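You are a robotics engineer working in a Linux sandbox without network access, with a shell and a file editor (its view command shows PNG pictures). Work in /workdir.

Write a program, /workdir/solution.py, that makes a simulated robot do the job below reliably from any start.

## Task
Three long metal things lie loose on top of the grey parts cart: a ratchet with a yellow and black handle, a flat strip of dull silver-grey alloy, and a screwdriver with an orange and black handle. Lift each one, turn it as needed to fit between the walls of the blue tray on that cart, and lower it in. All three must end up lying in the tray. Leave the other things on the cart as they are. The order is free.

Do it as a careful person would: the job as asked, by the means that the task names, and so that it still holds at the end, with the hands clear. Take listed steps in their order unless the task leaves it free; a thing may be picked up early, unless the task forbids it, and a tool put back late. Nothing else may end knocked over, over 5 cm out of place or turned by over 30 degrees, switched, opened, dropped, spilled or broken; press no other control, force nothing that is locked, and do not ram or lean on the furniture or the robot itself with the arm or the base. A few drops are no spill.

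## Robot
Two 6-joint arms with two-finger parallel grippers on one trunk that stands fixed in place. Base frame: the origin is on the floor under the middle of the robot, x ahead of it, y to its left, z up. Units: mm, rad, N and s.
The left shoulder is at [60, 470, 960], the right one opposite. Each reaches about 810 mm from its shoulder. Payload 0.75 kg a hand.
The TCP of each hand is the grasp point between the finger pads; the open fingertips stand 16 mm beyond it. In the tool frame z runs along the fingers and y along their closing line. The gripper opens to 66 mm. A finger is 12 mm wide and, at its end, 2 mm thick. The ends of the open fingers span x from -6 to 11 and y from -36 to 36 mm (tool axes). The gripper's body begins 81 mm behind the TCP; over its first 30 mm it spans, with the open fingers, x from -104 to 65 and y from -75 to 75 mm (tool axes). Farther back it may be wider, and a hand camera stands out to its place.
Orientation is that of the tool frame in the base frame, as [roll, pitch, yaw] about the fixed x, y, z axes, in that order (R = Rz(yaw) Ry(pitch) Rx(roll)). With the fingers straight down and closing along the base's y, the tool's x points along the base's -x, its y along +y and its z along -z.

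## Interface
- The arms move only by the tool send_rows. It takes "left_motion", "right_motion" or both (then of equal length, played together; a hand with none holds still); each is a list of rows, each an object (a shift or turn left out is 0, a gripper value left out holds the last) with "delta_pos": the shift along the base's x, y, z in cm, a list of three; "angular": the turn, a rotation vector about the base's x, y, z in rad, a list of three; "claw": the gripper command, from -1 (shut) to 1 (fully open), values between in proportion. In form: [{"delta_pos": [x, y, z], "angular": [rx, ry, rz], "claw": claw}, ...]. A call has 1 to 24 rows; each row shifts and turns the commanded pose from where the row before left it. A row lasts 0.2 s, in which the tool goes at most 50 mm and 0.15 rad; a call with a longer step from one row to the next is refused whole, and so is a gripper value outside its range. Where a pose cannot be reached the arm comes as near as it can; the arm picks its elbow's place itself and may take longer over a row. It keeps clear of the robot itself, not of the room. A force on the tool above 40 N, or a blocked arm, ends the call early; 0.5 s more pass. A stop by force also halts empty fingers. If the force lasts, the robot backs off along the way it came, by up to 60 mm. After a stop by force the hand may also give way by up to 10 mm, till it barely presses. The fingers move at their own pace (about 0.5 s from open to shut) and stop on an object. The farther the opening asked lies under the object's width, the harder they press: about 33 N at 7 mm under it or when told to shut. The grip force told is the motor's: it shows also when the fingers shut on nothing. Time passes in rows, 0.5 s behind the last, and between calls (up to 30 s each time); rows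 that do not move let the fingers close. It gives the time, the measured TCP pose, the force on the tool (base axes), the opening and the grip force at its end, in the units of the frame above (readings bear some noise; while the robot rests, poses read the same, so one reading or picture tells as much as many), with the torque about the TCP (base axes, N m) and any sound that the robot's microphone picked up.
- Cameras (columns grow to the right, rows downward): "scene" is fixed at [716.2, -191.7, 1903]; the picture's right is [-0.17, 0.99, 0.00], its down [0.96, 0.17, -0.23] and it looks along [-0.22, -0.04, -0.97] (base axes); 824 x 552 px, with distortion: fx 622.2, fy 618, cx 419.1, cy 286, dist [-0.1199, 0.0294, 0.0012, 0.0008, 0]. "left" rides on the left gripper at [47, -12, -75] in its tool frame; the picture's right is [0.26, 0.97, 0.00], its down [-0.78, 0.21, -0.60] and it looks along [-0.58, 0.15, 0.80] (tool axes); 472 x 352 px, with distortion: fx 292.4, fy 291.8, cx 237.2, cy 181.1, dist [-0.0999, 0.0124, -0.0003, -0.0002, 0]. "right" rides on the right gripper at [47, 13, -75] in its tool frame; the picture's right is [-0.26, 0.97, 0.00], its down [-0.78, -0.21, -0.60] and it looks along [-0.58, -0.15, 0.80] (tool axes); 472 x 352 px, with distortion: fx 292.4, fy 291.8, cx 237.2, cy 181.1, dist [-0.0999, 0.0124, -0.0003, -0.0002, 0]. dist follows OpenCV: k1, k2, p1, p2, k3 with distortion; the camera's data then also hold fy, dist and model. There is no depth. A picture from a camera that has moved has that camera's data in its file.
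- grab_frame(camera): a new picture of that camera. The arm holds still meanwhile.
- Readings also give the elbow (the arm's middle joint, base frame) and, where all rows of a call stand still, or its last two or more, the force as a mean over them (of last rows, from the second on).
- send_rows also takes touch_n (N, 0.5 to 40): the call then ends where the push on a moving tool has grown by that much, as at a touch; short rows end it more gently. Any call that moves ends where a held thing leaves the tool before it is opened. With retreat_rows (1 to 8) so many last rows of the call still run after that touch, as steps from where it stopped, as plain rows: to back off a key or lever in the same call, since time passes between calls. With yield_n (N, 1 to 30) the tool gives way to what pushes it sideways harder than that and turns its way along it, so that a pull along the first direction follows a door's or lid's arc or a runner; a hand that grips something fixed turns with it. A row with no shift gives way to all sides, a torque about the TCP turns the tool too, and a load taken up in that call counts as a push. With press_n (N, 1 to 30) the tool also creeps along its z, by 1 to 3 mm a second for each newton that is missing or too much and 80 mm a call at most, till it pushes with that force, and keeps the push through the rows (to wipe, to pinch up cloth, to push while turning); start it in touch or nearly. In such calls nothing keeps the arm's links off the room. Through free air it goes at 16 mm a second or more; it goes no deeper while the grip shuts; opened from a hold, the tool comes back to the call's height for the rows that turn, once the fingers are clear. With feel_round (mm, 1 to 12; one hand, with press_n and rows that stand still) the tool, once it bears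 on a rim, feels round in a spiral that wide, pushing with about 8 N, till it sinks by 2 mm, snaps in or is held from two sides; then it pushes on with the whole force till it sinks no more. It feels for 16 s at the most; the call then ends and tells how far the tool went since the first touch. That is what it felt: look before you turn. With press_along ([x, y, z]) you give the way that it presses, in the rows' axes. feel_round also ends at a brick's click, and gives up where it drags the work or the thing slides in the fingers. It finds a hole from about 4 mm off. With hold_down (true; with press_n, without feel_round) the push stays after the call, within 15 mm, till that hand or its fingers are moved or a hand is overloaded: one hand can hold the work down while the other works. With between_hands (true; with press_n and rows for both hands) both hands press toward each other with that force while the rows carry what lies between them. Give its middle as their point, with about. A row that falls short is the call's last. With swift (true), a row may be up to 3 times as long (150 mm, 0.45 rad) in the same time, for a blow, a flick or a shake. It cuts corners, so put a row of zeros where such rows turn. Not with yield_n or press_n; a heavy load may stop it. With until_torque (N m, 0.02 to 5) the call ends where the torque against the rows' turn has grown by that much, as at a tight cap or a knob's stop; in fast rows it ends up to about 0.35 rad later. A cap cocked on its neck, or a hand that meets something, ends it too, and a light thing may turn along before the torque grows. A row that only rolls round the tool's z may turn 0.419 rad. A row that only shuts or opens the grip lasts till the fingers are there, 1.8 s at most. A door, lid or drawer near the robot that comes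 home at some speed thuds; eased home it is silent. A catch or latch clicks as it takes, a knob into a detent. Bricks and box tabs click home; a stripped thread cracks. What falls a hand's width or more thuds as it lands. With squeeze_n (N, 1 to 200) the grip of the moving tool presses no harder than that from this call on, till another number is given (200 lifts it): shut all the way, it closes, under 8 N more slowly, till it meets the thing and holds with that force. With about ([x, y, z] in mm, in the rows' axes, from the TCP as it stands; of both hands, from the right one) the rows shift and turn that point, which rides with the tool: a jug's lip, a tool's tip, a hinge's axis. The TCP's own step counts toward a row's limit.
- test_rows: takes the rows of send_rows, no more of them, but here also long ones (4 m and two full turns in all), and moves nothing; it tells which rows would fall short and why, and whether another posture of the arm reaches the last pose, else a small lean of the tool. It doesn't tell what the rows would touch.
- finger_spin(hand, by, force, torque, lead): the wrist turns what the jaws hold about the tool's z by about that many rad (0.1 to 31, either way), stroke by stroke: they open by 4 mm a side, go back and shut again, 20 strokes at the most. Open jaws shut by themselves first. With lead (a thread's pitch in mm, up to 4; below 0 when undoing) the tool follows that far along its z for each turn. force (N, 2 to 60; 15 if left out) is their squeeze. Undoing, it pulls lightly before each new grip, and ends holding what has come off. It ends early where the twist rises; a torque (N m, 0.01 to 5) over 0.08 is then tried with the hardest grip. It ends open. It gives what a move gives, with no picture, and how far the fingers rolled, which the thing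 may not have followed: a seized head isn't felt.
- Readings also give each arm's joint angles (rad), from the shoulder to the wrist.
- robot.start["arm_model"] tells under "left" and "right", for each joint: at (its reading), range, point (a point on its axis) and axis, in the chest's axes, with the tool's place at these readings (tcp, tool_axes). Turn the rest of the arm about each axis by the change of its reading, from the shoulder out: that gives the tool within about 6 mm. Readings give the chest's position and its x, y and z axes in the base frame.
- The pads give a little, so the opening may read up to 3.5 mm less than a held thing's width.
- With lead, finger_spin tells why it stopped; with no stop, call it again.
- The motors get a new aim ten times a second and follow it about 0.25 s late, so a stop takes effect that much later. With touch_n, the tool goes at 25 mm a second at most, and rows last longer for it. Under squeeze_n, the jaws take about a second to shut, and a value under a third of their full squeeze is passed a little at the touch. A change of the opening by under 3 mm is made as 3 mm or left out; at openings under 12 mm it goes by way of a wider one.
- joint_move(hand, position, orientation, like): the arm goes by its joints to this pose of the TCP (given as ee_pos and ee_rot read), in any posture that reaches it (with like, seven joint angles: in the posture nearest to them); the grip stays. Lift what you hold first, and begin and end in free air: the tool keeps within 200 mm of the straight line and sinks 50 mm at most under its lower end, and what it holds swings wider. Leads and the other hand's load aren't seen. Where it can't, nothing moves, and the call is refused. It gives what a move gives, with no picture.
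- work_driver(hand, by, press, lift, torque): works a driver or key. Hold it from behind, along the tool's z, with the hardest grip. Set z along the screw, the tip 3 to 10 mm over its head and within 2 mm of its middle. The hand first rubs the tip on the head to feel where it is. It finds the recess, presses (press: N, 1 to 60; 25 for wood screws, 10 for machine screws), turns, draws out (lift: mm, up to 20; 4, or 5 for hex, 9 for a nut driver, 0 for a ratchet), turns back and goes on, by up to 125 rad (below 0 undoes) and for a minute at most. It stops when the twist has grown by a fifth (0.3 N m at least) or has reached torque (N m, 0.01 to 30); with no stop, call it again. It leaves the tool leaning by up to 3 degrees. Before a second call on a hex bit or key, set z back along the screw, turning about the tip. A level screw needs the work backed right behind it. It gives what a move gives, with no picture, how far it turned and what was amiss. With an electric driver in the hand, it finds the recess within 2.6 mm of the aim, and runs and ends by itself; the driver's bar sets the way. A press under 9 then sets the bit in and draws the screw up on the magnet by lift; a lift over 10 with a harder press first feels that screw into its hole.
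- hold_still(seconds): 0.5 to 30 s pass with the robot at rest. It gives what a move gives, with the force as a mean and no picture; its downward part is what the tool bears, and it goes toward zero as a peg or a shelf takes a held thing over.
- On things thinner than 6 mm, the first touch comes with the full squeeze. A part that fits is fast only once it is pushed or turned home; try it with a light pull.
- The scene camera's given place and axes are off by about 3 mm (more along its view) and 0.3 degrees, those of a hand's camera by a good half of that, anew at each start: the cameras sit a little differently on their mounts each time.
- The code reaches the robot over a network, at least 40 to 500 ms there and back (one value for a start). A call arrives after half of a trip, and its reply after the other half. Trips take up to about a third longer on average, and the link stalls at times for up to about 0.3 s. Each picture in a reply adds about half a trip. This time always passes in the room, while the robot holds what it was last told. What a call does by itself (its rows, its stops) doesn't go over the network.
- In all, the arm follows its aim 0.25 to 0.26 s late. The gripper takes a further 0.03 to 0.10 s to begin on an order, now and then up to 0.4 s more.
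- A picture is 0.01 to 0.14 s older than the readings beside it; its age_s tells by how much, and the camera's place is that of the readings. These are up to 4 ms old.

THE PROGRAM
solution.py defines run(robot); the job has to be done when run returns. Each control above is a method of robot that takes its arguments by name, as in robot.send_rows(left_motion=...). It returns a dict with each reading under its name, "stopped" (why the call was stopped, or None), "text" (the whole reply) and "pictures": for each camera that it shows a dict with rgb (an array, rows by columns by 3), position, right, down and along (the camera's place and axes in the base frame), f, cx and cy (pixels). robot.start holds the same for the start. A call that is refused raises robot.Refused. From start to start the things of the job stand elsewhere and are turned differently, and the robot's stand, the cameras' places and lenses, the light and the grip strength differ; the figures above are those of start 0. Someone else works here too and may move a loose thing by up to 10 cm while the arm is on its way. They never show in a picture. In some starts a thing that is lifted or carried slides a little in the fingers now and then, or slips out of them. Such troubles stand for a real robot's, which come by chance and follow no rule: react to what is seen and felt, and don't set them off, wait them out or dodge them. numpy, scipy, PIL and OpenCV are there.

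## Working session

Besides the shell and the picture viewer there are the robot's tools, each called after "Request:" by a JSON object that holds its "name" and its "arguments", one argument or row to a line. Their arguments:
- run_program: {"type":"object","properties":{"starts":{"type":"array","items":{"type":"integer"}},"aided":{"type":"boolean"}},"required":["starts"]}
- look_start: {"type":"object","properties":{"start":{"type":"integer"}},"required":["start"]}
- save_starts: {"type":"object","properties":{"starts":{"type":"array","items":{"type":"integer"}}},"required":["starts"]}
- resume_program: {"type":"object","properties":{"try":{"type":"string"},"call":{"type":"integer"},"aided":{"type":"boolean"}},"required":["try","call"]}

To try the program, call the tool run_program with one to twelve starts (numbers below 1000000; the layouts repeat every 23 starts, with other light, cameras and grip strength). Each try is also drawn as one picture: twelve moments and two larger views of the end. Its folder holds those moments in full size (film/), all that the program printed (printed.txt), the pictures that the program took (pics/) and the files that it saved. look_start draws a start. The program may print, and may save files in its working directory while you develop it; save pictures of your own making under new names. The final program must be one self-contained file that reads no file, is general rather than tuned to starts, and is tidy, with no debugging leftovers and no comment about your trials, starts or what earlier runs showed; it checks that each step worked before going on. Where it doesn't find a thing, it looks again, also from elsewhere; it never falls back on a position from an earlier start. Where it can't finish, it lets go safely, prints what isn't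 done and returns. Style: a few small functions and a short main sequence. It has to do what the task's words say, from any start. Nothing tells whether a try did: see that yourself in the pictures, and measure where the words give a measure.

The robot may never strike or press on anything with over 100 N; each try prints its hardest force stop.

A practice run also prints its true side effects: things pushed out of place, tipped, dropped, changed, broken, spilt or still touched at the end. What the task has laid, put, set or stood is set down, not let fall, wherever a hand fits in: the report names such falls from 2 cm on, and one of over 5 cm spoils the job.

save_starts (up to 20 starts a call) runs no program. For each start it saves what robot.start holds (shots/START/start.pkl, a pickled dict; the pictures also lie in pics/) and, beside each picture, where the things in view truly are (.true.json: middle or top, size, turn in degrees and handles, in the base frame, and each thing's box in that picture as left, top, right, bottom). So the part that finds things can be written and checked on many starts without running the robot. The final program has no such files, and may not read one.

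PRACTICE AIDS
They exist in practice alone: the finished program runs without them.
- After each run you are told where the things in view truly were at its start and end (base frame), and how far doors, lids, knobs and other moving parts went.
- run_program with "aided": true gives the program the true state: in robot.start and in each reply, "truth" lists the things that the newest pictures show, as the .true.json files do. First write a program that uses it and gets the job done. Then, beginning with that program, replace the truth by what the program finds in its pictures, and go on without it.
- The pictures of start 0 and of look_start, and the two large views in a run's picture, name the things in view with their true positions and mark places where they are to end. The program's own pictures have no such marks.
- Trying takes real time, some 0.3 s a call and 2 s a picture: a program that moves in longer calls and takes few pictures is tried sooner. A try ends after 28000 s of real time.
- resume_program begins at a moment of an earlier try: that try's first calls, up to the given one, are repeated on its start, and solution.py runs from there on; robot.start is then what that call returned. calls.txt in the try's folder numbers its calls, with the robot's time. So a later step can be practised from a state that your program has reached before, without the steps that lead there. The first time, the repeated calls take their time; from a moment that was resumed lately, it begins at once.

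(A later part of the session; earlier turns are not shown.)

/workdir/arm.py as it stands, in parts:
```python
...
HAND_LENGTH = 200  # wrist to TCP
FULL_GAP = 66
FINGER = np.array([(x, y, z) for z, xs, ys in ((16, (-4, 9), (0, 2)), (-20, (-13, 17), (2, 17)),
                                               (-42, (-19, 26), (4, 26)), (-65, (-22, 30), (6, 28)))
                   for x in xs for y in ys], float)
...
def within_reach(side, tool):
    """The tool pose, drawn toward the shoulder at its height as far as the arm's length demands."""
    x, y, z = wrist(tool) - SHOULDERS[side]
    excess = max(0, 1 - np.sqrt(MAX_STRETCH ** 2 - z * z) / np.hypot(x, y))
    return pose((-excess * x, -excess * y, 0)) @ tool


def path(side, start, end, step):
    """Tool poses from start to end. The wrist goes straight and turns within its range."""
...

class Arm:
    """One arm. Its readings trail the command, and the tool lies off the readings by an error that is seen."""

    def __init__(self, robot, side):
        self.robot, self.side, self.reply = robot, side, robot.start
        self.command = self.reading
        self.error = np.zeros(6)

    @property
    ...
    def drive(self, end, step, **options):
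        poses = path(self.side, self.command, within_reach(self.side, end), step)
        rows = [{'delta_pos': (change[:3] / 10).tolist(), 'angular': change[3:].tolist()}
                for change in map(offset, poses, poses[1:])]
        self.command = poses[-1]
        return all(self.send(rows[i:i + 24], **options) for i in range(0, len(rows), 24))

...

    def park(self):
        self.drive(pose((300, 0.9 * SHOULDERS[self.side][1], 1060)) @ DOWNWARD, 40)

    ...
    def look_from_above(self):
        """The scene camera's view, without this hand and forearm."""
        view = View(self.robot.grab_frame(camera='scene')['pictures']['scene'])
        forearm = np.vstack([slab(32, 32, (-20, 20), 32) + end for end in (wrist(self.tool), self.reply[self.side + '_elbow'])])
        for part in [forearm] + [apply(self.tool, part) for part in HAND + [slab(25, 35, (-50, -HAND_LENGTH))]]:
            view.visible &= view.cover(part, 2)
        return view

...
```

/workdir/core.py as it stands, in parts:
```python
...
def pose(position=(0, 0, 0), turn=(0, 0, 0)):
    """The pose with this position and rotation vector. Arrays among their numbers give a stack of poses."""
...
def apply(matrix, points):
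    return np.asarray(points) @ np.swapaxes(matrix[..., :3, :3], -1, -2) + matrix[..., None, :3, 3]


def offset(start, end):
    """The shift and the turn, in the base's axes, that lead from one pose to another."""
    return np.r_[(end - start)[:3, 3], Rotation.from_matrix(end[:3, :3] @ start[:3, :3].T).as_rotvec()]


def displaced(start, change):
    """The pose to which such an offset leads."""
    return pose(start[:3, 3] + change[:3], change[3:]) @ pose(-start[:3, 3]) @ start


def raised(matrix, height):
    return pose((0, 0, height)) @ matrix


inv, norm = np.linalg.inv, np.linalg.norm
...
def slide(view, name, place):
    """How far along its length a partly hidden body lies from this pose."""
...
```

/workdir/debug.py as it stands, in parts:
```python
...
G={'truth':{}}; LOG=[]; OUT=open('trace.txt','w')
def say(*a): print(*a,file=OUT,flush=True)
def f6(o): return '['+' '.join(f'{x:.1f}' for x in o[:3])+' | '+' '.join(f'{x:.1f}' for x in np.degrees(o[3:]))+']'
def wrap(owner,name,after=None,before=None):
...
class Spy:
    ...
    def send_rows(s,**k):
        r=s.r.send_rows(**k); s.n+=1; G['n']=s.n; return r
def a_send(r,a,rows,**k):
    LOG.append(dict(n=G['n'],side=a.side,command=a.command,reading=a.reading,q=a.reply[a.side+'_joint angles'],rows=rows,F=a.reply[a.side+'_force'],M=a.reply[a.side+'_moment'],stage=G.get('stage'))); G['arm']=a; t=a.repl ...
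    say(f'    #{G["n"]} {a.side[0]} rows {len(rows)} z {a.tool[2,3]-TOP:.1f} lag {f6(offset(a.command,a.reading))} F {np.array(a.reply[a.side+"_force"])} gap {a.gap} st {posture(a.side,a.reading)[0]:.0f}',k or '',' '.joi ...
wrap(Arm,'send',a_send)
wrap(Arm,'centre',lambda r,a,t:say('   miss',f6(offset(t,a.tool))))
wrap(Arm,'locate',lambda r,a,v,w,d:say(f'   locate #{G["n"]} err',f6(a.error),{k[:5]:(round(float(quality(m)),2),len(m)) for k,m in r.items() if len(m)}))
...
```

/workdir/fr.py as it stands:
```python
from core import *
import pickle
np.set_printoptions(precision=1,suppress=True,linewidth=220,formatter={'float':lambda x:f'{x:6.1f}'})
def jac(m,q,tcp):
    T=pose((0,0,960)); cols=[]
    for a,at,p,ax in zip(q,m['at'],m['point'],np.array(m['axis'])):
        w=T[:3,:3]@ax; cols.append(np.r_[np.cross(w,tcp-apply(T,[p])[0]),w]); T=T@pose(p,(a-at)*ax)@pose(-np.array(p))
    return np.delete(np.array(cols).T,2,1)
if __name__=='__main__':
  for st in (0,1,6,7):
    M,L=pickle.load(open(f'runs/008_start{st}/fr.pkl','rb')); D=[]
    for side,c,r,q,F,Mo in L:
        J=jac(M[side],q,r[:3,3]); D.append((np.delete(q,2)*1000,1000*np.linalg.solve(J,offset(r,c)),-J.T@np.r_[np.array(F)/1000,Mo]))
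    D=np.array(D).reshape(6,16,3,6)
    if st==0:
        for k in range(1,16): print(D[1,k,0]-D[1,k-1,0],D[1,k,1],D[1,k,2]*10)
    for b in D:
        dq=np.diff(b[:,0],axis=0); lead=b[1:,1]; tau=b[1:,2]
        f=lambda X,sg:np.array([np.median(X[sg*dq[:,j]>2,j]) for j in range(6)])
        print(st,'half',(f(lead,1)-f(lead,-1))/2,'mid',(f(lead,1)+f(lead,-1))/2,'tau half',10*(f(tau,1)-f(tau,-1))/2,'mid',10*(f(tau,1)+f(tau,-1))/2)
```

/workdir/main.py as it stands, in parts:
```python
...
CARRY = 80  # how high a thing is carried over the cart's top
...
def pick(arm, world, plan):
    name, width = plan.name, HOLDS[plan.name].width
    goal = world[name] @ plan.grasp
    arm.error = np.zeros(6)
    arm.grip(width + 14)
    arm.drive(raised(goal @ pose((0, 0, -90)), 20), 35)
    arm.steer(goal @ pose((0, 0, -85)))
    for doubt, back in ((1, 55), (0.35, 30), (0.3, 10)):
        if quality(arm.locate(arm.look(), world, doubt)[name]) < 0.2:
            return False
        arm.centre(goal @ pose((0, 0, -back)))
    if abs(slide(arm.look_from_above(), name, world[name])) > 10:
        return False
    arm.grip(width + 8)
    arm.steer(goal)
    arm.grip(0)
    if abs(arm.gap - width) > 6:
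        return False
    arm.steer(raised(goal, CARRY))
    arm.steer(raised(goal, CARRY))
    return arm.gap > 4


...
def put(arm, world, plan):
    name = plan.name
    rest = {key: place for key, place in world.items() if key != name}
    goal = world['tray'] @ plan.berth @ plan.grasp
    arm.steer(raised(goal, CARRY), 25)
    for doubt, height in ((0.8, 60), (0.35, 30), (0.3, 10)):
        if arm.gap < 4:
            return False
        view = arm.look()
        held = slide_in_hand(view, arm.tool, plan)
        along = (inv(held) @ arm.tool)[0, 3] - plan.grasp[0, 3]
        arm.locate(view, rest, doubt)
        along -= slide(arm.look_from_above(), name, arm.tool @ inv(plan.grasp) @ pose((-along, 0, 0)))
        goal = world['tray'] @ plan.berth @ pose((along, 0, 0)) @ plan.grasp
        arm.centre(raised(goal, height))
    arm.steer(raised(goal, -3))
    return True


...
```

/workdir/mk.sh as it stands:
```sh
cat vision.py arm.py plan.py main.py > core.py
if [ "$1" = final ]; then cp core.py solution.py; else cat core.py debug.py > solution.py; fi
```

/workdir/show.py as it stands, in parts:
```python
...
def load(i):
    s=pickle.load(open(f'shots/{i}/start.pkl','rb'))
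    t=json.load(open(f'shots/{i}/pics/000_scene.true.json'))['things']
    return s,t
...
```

```bash
cd /workdir && export OMP_NUM_THREADS=1 && sh mk.sh && python fr.py; python - <<'E'
import pickle
s=pickle.load(open('shots/0/start.pkl','rb'))
print(s['arm_model'])
print([k for k in s])
E
```

```text
[ -11.0    0.0   -2.0   25.0    1.0  -18.0] [   3.2   16.6  -45.9  -22.7   15.2   16.8] [  -8.3  -17.7  -48.2    0.5  -36.0    0.4]
[  48.0   23.0  -57.0 -129.0   -8.0   79.0] [   8.8   17.8  -42.4  -27.1    9.0   25.1] [   4.4  -22.4  -55.0    0.6  -43.5   -0.2]
[   3.0    5.0  -18.0   -9.0    0.0    3.0] [   8.5   20.6  -46.5  -29.2   11.0   19.8] [   7.6  -25.7  -65.7    0.4  -52.5   -0.9]
[ -26.0   -7.0  148.0  106.0  -89.0  -59.0] [   1.6  -16.7  -23.7  -23.6    2.2   24.4] [   5.0   16.6   56.9    0.2   40.0    0.2]
[  -7.0    0.0   23.0   25.0  -23.0  -21.0] [   3.2  -18.7  -22.9  -24.0   -0.7   23.9] [  -1.5   18.1   60.6   -1.8   41.4    0.0]
[   0.0   14.0  -85.0  -51.0  107.0   40.0] [   8.9   21.0  -47.3  -24.1   17.9   20.4] [   1.0  -21.0  -66.7    0.9  -49.8   -0.1]
[   0.0   12.0   -9.0    9.0   12.0  -10.0] [   2.3   21.2  -43.2  -20.1   12.9   18.3] [  -6.9   -6.2  -35.6    0.0  -29.4    0.3]
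[  19.0  -33.0   37.0  -49.0  -12.0  -14.0] [   9.1  -32.9  -17.4  -27.2    3.2   16.8] [   3.8   10.5   70.1   -0.2   56.9    0.1]
[   2.0   -9.0   15.0   -5.0    0.0  -16.0] [   6.6  -34.9  -14.7  -21.6    1.2   10.9] [   5.7   17.2   71.9   -0.1   54.9   -0.8]
[   9.0    0.0  -14.0  -16.0  -46.0   31.0] [   9.4  -20.9  -28.5  -31.6   -2.1   29.6] [   8.8  -42.0  -44.4    1.7  -25.0   -0.1]
[   3.0    0.0    2.0  -10.0  -17.0    0.0] [   8.8  -30.6  -15.9  -31.1   -2.6   18.6] [   7.5   -2.9   39.6    1.0   33.0   -0.6]
[ -23.0   25.0  -61.0   34.0   71.0   56.0] [   1.2   15.9  -36.6  -20.2    8.1   16.8] [  -7.4  -33.5  -75.8    0.1  -54.3    0.9]
[  -3.0    9.0   -9.0    2.0    4.0    0.0] [   0.2   15.6  -34.9  -20.0    8.9   18.1] [  -7.7  -30.6  -72.2    0.3  -52.5    1.3]
[ -19.0   19.0  -73.0   98.0   70.0 -150.0] [   2.7   14.5  -33.3  -18.7    5.3   13.0] [ -11.5  -10.9  -38.0   -0.4  -32.5    0.4]
[ -12.0   17.0  -32.0   33.0   26.0  -42.0] [   3.5   19.9  -46.7  -22.3   15.8   16.4] [  -9.4  -33.9  -76.4    2.3  -60.7    0.2]
0 half [   3.1   21.9   10.0    2.3    3.5    2.6] mid [   5.5   -2.9  -19.9  -17.1    2.1    8.2] tau half [   3.0  -15.5   61.0   -0.4  -38.2    0.2] mid [   0.1  -13.2   -2.8   -0.0    2.1   -0.1]
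0 half [   3.1   25.9   11.1    2.4    5.1    1.8] mid [   5.8   -7.0  -31.3  -24.8    5.8   18.6] tau half [   7.6  -20.3   65.5   -0.2  -43.8   -0.1] mid [  -0.1   -3.7   -0.2    0.3   -7.3    0.1]
0 half [   2.5   24.8   11.7    2.4    6.2    3.1] mid [  -5.8    4.4  -37.6    8.5   15.1   -9.4] tau half [   3.1  -28.1   73.2   -0.2  -54.2    0.2] mid [   0.1   -5.9    3.8    0.1    4.2   -0.0]
0 half [   3.2   21.9    9.4    3.5    4.6    1.1] mid [  -4.7  -11.3   -6.4   11.2    0.4   -6.3] tau half [   3.4   -7.3   46.5    0.1  -17.4    0.3] mid [   2.0    1.0   -3.5    0.9   -0.1   -0.2]
0 half [   2.8   23.9    8.4    2.3    1.1    3.1] mid [  -2.8  -15.3  -13.1   12.5    4.8   -8.0] tau half [   0.5  -11.4   62.3   -0.1  -46.9   -0.3] mid [   2.4   -1.1   -4.9    0.2   -7.0   -0.1]
0 half [   3.5   18.8    2.5    3.9    2.5    2.1] mid [   8.6  -20.7    8.4  -15.9  -11.3   13.4] tau half [   4.4  -30.9   70.8    0.4  -57.2    0.4] mid [   1.5   -9.5    4.1   -0.3    3.0   -0.0]
1 half [   3.1   19.6    7.6    1.6    6.2    1.0] mid [   5.8   -6.3   -9.6  -13.1   -1.7    9.5] tau half [   1.7  -12.9   59.6    0.5  -32.8    0.2] mid [   0.1   -7.2   -0.7    0.5   -1.7    0.0]
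1 half [   3.7   26.0   12.6    3.4    4.0    3.9] mid [   4.6  -12.4  -14.7  -21.8    0.5   18.5] tau half [   6.7  -16.0   59.1   -1.0  -28.9    0.1] mid [   0.3   -5.4    6.1    0.2  -22.0   -0.1]
1 half [   2.6   23.2   10.8    3.2    5.8    4.5] mid [  -4.9   -3.9  -17.0   11.1    0.3   -5.0] tau half [   3.4  -23.0   69.5   -0.7  -57.3    0.5] mid [   1.2   -9.8   -1.0    0.1   -0.6    0.1]
1 half [   1.9   21.8    6.2    3.6    3.6    2.4] mid [  -8.0  -12.5   -6.3   14.5   -2.2  -12.2] tau half [   1.5   -0.1   48.5    0.6  -22.0    0.3] mid [   2.4    5.5    6.7    0.6    4.3    0.1]
1 half [   3.0   25.7    9.7    3.0    2.0    4.8] mid [  -5.8  -17.8  -10.9   20.4    0.6  -17.5] tau half [   5.4  -15.0   60.6   -0.5  -46.7   -0.1] mid [  -2.8  -12.2   -1.4    0.5   -0.7   -0.0]
1 half [   2.1   24.8    9.7    2.2    3.8    0.8] mid [   7.0  -13.6   -4.3  -11.2   -5.6    9.2] tau half [   3.3  -24.5   67.6    0.1  -52.4    0.3] mid [   1.7   -8.3    2.9    0.0    1.5    0.2]
6 half [   3.2   21.4    9.6    1.5    4.8    3.4] mid [   2.1   -6.3  -16.9   -6.0    7.9    2.3] tau half [   3.1   -7.9   46.0   -0.1  -29.1    0.3] mid [   0.9  -10.7  -10.4    0.5    0.0   -0.1]
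6 half [   2.6   26.2    9.5    3.7    4.6    4.1] mid [   2.4   -9.6  -28.5  -12.3   16.4   11.9] tau half [   5.1  -16.0   65.8   -0.7  -47.6    0.0] mid [   1.9  -12.4   -3.6    0.4   -3.5    0.1]
6 half [   2.7   25.1   10.3    2.2    7.4    3.2] mid [  -7.6  -13.5   -8.0   15.0   -6.5  -10.1] tau half [   1.3  -25.2   72.0    0.2  -58.8    0.3] mid [  -1.6  -11.4    0.4   -0.5   -1.4   -0.1]
6 half [   2.9   18.1    3.5    4.4    2.9    2.4] mid [   9.6   -4.1    9.8  -23.2  -20.3   14.0] tau half [   4.4   -7.0   47.8    0.5  -25.8    0.1] mid [   0.1   -5.5   -6.8    0.2   -4.6   -0.2]
6 half [   2.8   23.9    8.6    3.3    5.7    5.1] mid [   8.6  -17.5    4.4  -37.7  -12.2   31.8] tau half [   4.9  -17.5   69.4    0.3  -51.1   -0.5] mid [   0.8   -7.9   -1.3    0.2    0.4    0.1]
6 half [   3.3   13.2   -5.9    3.3   -2.8    1.8] mid [  10.5  -67.7  120.4  -17.8 -107.9    7.5] tau half [   4.6  -13.9   66.0    1.4  -55.4    0.3] mid [   3.1   10.7    9.9   -0.6    5.1    0.1]
7 half [   2.7   22.0   13.3    1.7    5.2   -0.9] mid [   5.4   -4.4  -15.6  -14.6   -0.4   10.4] tau half [   1.4  -10.7   50.6    0.8  -29.6    0.1] mid [   0.6  -11.4    1.9    0.2    5.7   -0.1]
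7 half [   2.2   27.2   11.1    3.1    4.8    2.1] mid [   5.0   -7.8  -24.1  -21.7    5.5   21.8] tau half [   4.6  -19.8   65.6   -0.1  -47.2    0.1] mid [   0.8  -11.6   -3.3    0.6   -3.9    0.2]
7 half [   1.0   25.7    7.9    0.7    3.3    3.7] mid [  -6.0   -1.6  -24.5   11.4    5.2   -6.7] tau half [   2.7  -22.8   68.5   -0.0  -52.3    0.3] mid [   1.7   -7.5    5.7    0.6    7.9    0.0]
7 half [   2.1   18.9    7.1    2.9    3.0    3.2] mid [  -2.9   -9.6  -10.2   12.1    2.6   -3.6] tau half [   1.9   -2.8   46.5    0.2  -17.7    0.4] mid [   0.9    3.3    0.6    0.8   -3.2    0.0]
7 half [   0.9   25.5   12.1    1.9    6.7    2.3] mid [  -0.1  -18.1  -13.8   11.0    7.9   -4.5] tau half [   1.6  -15.4   63.2    0.2  -47.4   -0.3] mid [   0.6   -8.7   -2.4   -0.2   -1.9    0.2]
7 half [   2.4   23.4    7.9    3.8    3.8    0.2] mid [  11.0  -17.4    4.2  -15.7  -10.8   13.6] tau half [   5.9  -27.4   72.7    0.4  -57.4    0.2] mid [   0.5   -8.8   -0.8   -0.4    2.3    0.0]
{'left': {'at': [0.86656, 0.06301, 0.0, 1.45054, -0.00035, 1.64043, 0.86568], 'range': [[-3.05433, 3.05433], [-1.81514, 1.22173], [0.0, 0.0], [0.03491, 3.10669], [-3.05433, 3.05433], [-1.8326, 2.19911], [-3.05433, 3.05433]], 'point': [[60.0, 470.0, -48.0], [60.0, 470.0, 0.0], [60.0, 470.0, 0.0], [110.7, 410.3, 295.7], [240.0, 258.1, 307.1], [304.6, 182.0, 312.8], [303.8, 183.1, 208.1]], 'axis': [[0.0, 0.0, -1.0], [0.7622, 0.6474, 0.0], [0.0, 0.0, 0.0], [0.7622, 0.6474, 0.0], [-0.6463, 0.7609, -0.0572], [0.7621, 0.6474, 0.0003], [0.0078, -0.0097, 0.9999]], 'slides': [False, False, False, False, False, False, False], 'tcp': [303.1, 184.0, 113.1], 'tool_axes': [[-1.0, 0.0, 0.007], [0.0001, 1.0, 0.0097], [-0.007, 0.0097, -0.9999]]}, 'right': {'at': [-0.65293, 0.04939, 0.0, 1.67464, 0.00035, 1.45456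, -0.65363], 'range': [[-3.05433, 3.05433], [-1.81514, 1.22173], [0.0, 0.0], [0.03491, 3.10669], [-3.05433, 3.05433], [-1.8326, 2.19911], [-3.05433, 3.05433]], 'point': [[60.0, -470.0, -48.1], [60.0, -470.0, 0.0], [60.0, -470.0, 0.0], [119.0, -515.1, 296.7], [276.0, -635.2, 266.2], [354.5, -695.2, 250.9], [351.4, -692.9, 146.2]], 'axis': [[0.0, 0.0, 1.0], [0.6075, 0.7943, 0.0], [0.0, 0.0, 0.0], [0.6075, 0.7943, 0.0], [0.785, -0.6004, -0.1526], [0.6076, 0.7943, 0.0004], [-0.0292, 0.0228, -0.9993]], 'slides': [False, False, False, False, False, False, False], 'tcp': [348.7, -690.7, 51.3], 'tool_axes': [[-0.9996, -0.0001, 0.0284], [0.0005, 0.9997, 0.0228], [-0.0284, 0.0228, -0.9993]]}}
['stopped', 'text', 'time', 'left_ee_pos', 'left_ee_rot', 'left_force', 'left_moment', 'left_finger_gap', 'left_finger_force', 'left_joint angles', 'left_elbow', 'right_ee_pos', 'right_ee_rot', 'right_force', 'right_moment', 'right_finger_gap', 'right_finger_force', 'right_joint angles', 'right_elbow', 'chest position', 'chest axes', 'pictures', 'arm_model']
```

```bash
cd /workdir && python - <<'E'
s=open('arm.py').read()
a=s.index('class Arm:'); b=s.index('    def park(self):')
new='''def jacobian(model, angles):
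    """The tool's shift and turn for each joint's turn, at these joint angles."""
    frame, joints = np.eye(4), []
    for turn, point, axis in zip(angles - model['at'], np.array(model['point']), np.array(model['axis'])):
        joints.append((apply(frame, [point])[0], frame[:3, :3] @ axis))
        frame = frame @ pose(point, turn * axis) @ pose(-point)
    tcp = apply(frame, [model['tcp']])[0]
    return np.array([np.r_[np.cross(axis, tcp - point), axis] for point, axis in joints]).T


class Arm:
    """One arm. Its joints trail their command, and the tool lies off the readings by an error that is seen."""

    def __init__(self, robot, side):
        self.robot, self.side, self.reply = robot, side, robot.start
        self.slack = np.zeros(7)
        self.error = np.zeros(6)

    @property
    def reading(self):
        turn = Rotation.from_euler('xyz', self.reply[self.side + '_ee_rot']).as_rotvec()
        return pose(self.reply[self.side + '_ee_pos'], turn)

    @property
    def tool(self):
        return displaced(self.reading, self.error)

    @property
    def gap(self):
        return self.reply[self.side + '_finger_gap']

    def send(self, rows, **options):
        """Returns whether the rows ran to their end."""
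        self.reply = self.robot.send_rows(**{self.side + '_motion': rows}, **options)
        return not self.reply['stopped']

    def grip(self, gap):
        self.send([{'claw': 2 * min(gap / FULL_GAP, 1) - 1}, {'delta_pos': [0, 0, 0]}])

    def steer(self, target, step=8):
        """Moves the tool to the target, taking up each joint's slack where it reverses."""
        poses = path(self.side, self.tool, within_reach(self.side, target), step)
        angles, rows = np.array(self.reply[self.side + '_joint angles']), []
        for change in map(offset, poses, poses[1:]):
            effect = jacobian(self.robot.start['arm_model'][self.side], angles)
            turns = np.linalg.pinv(effect) @ change
            take_up = np.clip(self.slack + 15 * turns, -SLACK, SLACK) - self.slack
            angles, self.slack, change = angles + turns, self.slack + take_up, change + effect @ take_up
            parts = 1 + int(max(norm(change[:3]) / 45, norm(change[3:]) / 0.14))
            rows += parts * [{'delta_pos': (change[:3] / parts / 10).tolist(), 'angular': (change[3:] / parts).tolist()}]
        return all(self.send(rows[i:i + 24]) for i in range(0, len(rows), 24))

    def centre(self, target):
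        """Steers to the target, then works off the miss that friction leaves."""
        for _ in range(4):
            miss = offset(target, self.tool)
            if norm(miss[:2]) > 1.5 or abs(miss[2]) > 4:
                self.steer(target)

'''
s=s[:a]+new+s[b:]
s=s.replace("self.drive(pose((300","self.steer(pose((300")
s=s.replace("FULL_GAP = 66\n","FULL_GAP = 66\nSLACK = np.array([3, 22, 0, 9, 2.5, 4, 2.5]) / 1000  # by how much friction lets each joint trail\n")
open('arm.py','w').write(s)
s=open('main.py').read()
s=s.replace("arm.drive(raised","arm.steer(raised").replace("    arm.steer(raised(goal, CARRY))\n    arm.steer(raised(goal, CARRY))\n","    arm.steer(raised(goal, CARRY))\n")
s=s.replace("        along -= slide(arm.look_from_above(), name, arm.tool @ inv(plan.grasp) @ pose((-along, 0, 0)))\n","        slide(arm.look_from_above(), name, arm.tool @ inv(plan.grasp))\n        along = 0\n")
open('main.py','w').write(s)
s=open('debug.py').read()
s=s.replace("command=a.command,","slack=a.slack,").replace(" lag {f6(offset(a.command,a.reading))}"," slack {np.rint(a.slack[[0,1,3,5]]*1000)}")
s=s.replace("and 'joints allow' not in l]","and 'joints allow' not in l and l.strip()]")
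s=s.replace("wrap(Arm,'centre',lambda r,a,t:say('   miss',f6(offset(t,a.tool))))","wrap(Arm,'steer',lambda r,a,t,*k:say('        want',f6(G['want']),'miss',f6(offset(t,a.tool))),lambda a,t,*k:G.update(want=offset(a.tool,t)))")
open('debug.py','w').write(s)
E
sh mk.sh; python -c "import solution"
```

```text
(no output)
```

Request:
{"name": "run_program", "arguments": {
  "starts": [11,5,8],
  "aided": true
}}

```text
start 11: the program ran to its end; ended at 281 s after 141 calls; force stops 4, the hardest at 40 N; side effects: dull alloy trim strip was let fall 2 cm into its place; picture: runs/009_start11/film.png
truly, at the start (base frame, mm): ratchet middle [622.0, -78.0, 804.0], turned -138.0 degrees; parts tray middle [516.0, 42.0, 811.0], turned -48.0 degrees; dull alloy trim strip middle [673.0, 128.0, 795.0], turned -48.0 degrees; cross screwdriver middle [412.0, -104.0, 803.0], turned -48.0 degrees; measuring set case middle [454.0, -897.0, 820.0], turned -138.0 degrees
truly, at the end (base frame, mm): ratchet middle [488.0, 69.0, 808.0], turned -138.0 degrees; parts tray middle [524.0, 34.0, 811.0], turned -48.0 degrees; dull alloy trim strip middle [528.0, 39.0, 799.0], turned 45.0 degrees; cross screwdriver middle [550.0, 3.0, 807.0], turned 43.0 degrees; shampoo bottle middle [704.0, -381.0, 885.0], turned -138.0 degrees
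PLAN #3 strip  49.8 l s  60 p -26 at   3   5 | st 570 tw  148 r   2 c -0 | st 553 tw  -60 r  22 c 10
PLAN #41 screw  21.4 r s -43 p  18 at  -4 -44 | st 534 tw -112 r  -3 c  2 | st 572 tw  -10 r -11 c  6
PLAN #78 strip  18.4 l s  -5 p   9 at   0   1 | st 571 tw  -89 r -16 c 13 | st 542 tw  -82 r -26 c 10
PLAN #112 ratch   6.7 r s  33 p -31 at  -0  47 | st 554 tw   10 r   3 c 27 | st 554 tw   -6 r  -9 c  7

start 5: the program ran to its end; ended at 359 s after 172 calls; force stops 0; side effects: none; picture: runs/009_start5/film.png
truly, at the start (base frame, mm): ratchet middle [594.0, 55.0, 804.0], turned -134.0 degrees; parts tray middle [480.0, 167.0, 811.0], turned -44.0 degrees; dull alloy trim strip middle [631.0, 264.0, 795.0], turned -44.0 degrees; cross screwdriver middle [386.0, 15.0, 803.0], turned -44.0 degrees; shampoo bottle middle [689.0, -234.0, 885.0], turned -134.0 degrees
truly, at the end (base frame, mm): ratchet middle [512.0, 138.0, 808.0], turned -138.0 degrees; parts tray middle [480.0, 175.0, 811.0], turned -47.0 degrees; dull alloy trim strip middle [480.0, 170.0, 799.0], turned -136.0 degrees; cross screwdriver middle [446.0, 215.0, 807.0], turned 41.0 degrees
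PLAN #3 strip  12.2 l s  33 p  -8 at   0  -0 | st 550 tw  -29 r  -0 c  2 | st 531 tw -108 r   0 c 39
PLAN #34 ratch  10.7 l s  32 p  -2 at   1 -49 | st 570 tw  -95 r  30 c  8 | st 493 tw  -92 r  20 c  7
PLAN #67 screw   4.7 l s -40 p  -5 at  -0  46 | st 539 tw   11 r  -0 c  4 | st 496 tw   81 r   7 c  6
PLAN #104 screw 190.5 r s -42 p  32 at -12   0 | st 550 tw   30 r  36 c -3 | st 581 tw   -8 r  17 c -2
  pick False 117
PLAN #121 screw 187.2 r s -45 p  32 at -12  38 | st 547 tw -151 r  34 c -1 | st 583 tw  166 r  28 c  1
  pick False 135
PLAN #140 screw 183.3 r s -45 p  32 at -10  -9 | st 540 tw -155 r  32 c  1 | st 582 tw  155 r  24 c -2
  pick False 154
PLAN #159 screw 214.7 r s -40 p  32 at -19   2 | st 548 tw   28 r  37 c -3 | st 581 tw  -13 r  13 c -1
  pick False 169

start 8: the program ran to its end; ended at 368 s after 188 calls; force stops 0; side effects: none; picture: runs/009_start8/film.png
truly, at the start (base frame, mm): ratchet middle [580.0, -20.0, 804.0], turned -137.0 degrees; parts tray middle [471.0, 98.0, 811.0], turned -47.0 degrees; dull alloy trim strip middle [627.0, 187.0, 795.0], turned -47.0 degrees; cross screwdriver middle [370.0, -50.0, 803.0], turned -47.0 degrees; shampoo bottle middle [659.0, -313.0, 885.0], turned -137.0 degrees
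truly, at the end (base frame, mm): ratchet middle [473.0, 97.0, 808.0], turned -140.0 degrees; parts tray middle [446.0, 130.0, 811.0], turned -49.0 degrees; dull alloy trim strip middle [412.0, 163.0, 799.0], turned 44.0 degrees; cross screwdriver middle [458.0, 137.0, 807.0], turned 37.0 degrees; shampoo bottle middle [637.0, -289.0, 885.0], turned -137.0 degrees
PLAN #3 strip  15.3 l s  43 p -10 at   1  43 | st 560 tw  -25 r  -1 c  2 | st 528 tw   97 r  -5 c  7
PLAN #35 ratch   6.6 r s  34 p -32 at  -1 -46 | st 547 tw    3 r   1 c 29 | st 557 tw  -21 r   5 c  6
PLAN #67 screw   8.5 l s -40 p   6 at   0  -3 | st 547 tw   16 r  -1 c  3 | st 547 tw   93 r  -2 c  5
PLAN #100 screw  85.9 r s -36 p  21 at   4  -1 | st 523 tw   30 r  40 c -3 | st 574 tw    3 r  24 c  2
  pick False 116
PLAN #120 screw  84.5 r s -35 p  23 at  -9  38 | st 518 tw   30 r  39 c -1 | st 573 tw    7 r  36 c  7
  pick False 140
PLAN #144 screw  74.2 r s -36 p  22 at  -2   3 | st 517 tw   30 r  41 c -2 | st 575 tw   -2 r  26 c  4
  pick False 167
PLAN #171 screw 118.7 r s -35 p  23 at  -5  42 | st 518 tw   29 r  40 c -3 | st 574 tw    2 r  36 c  3
  pick False 185
```

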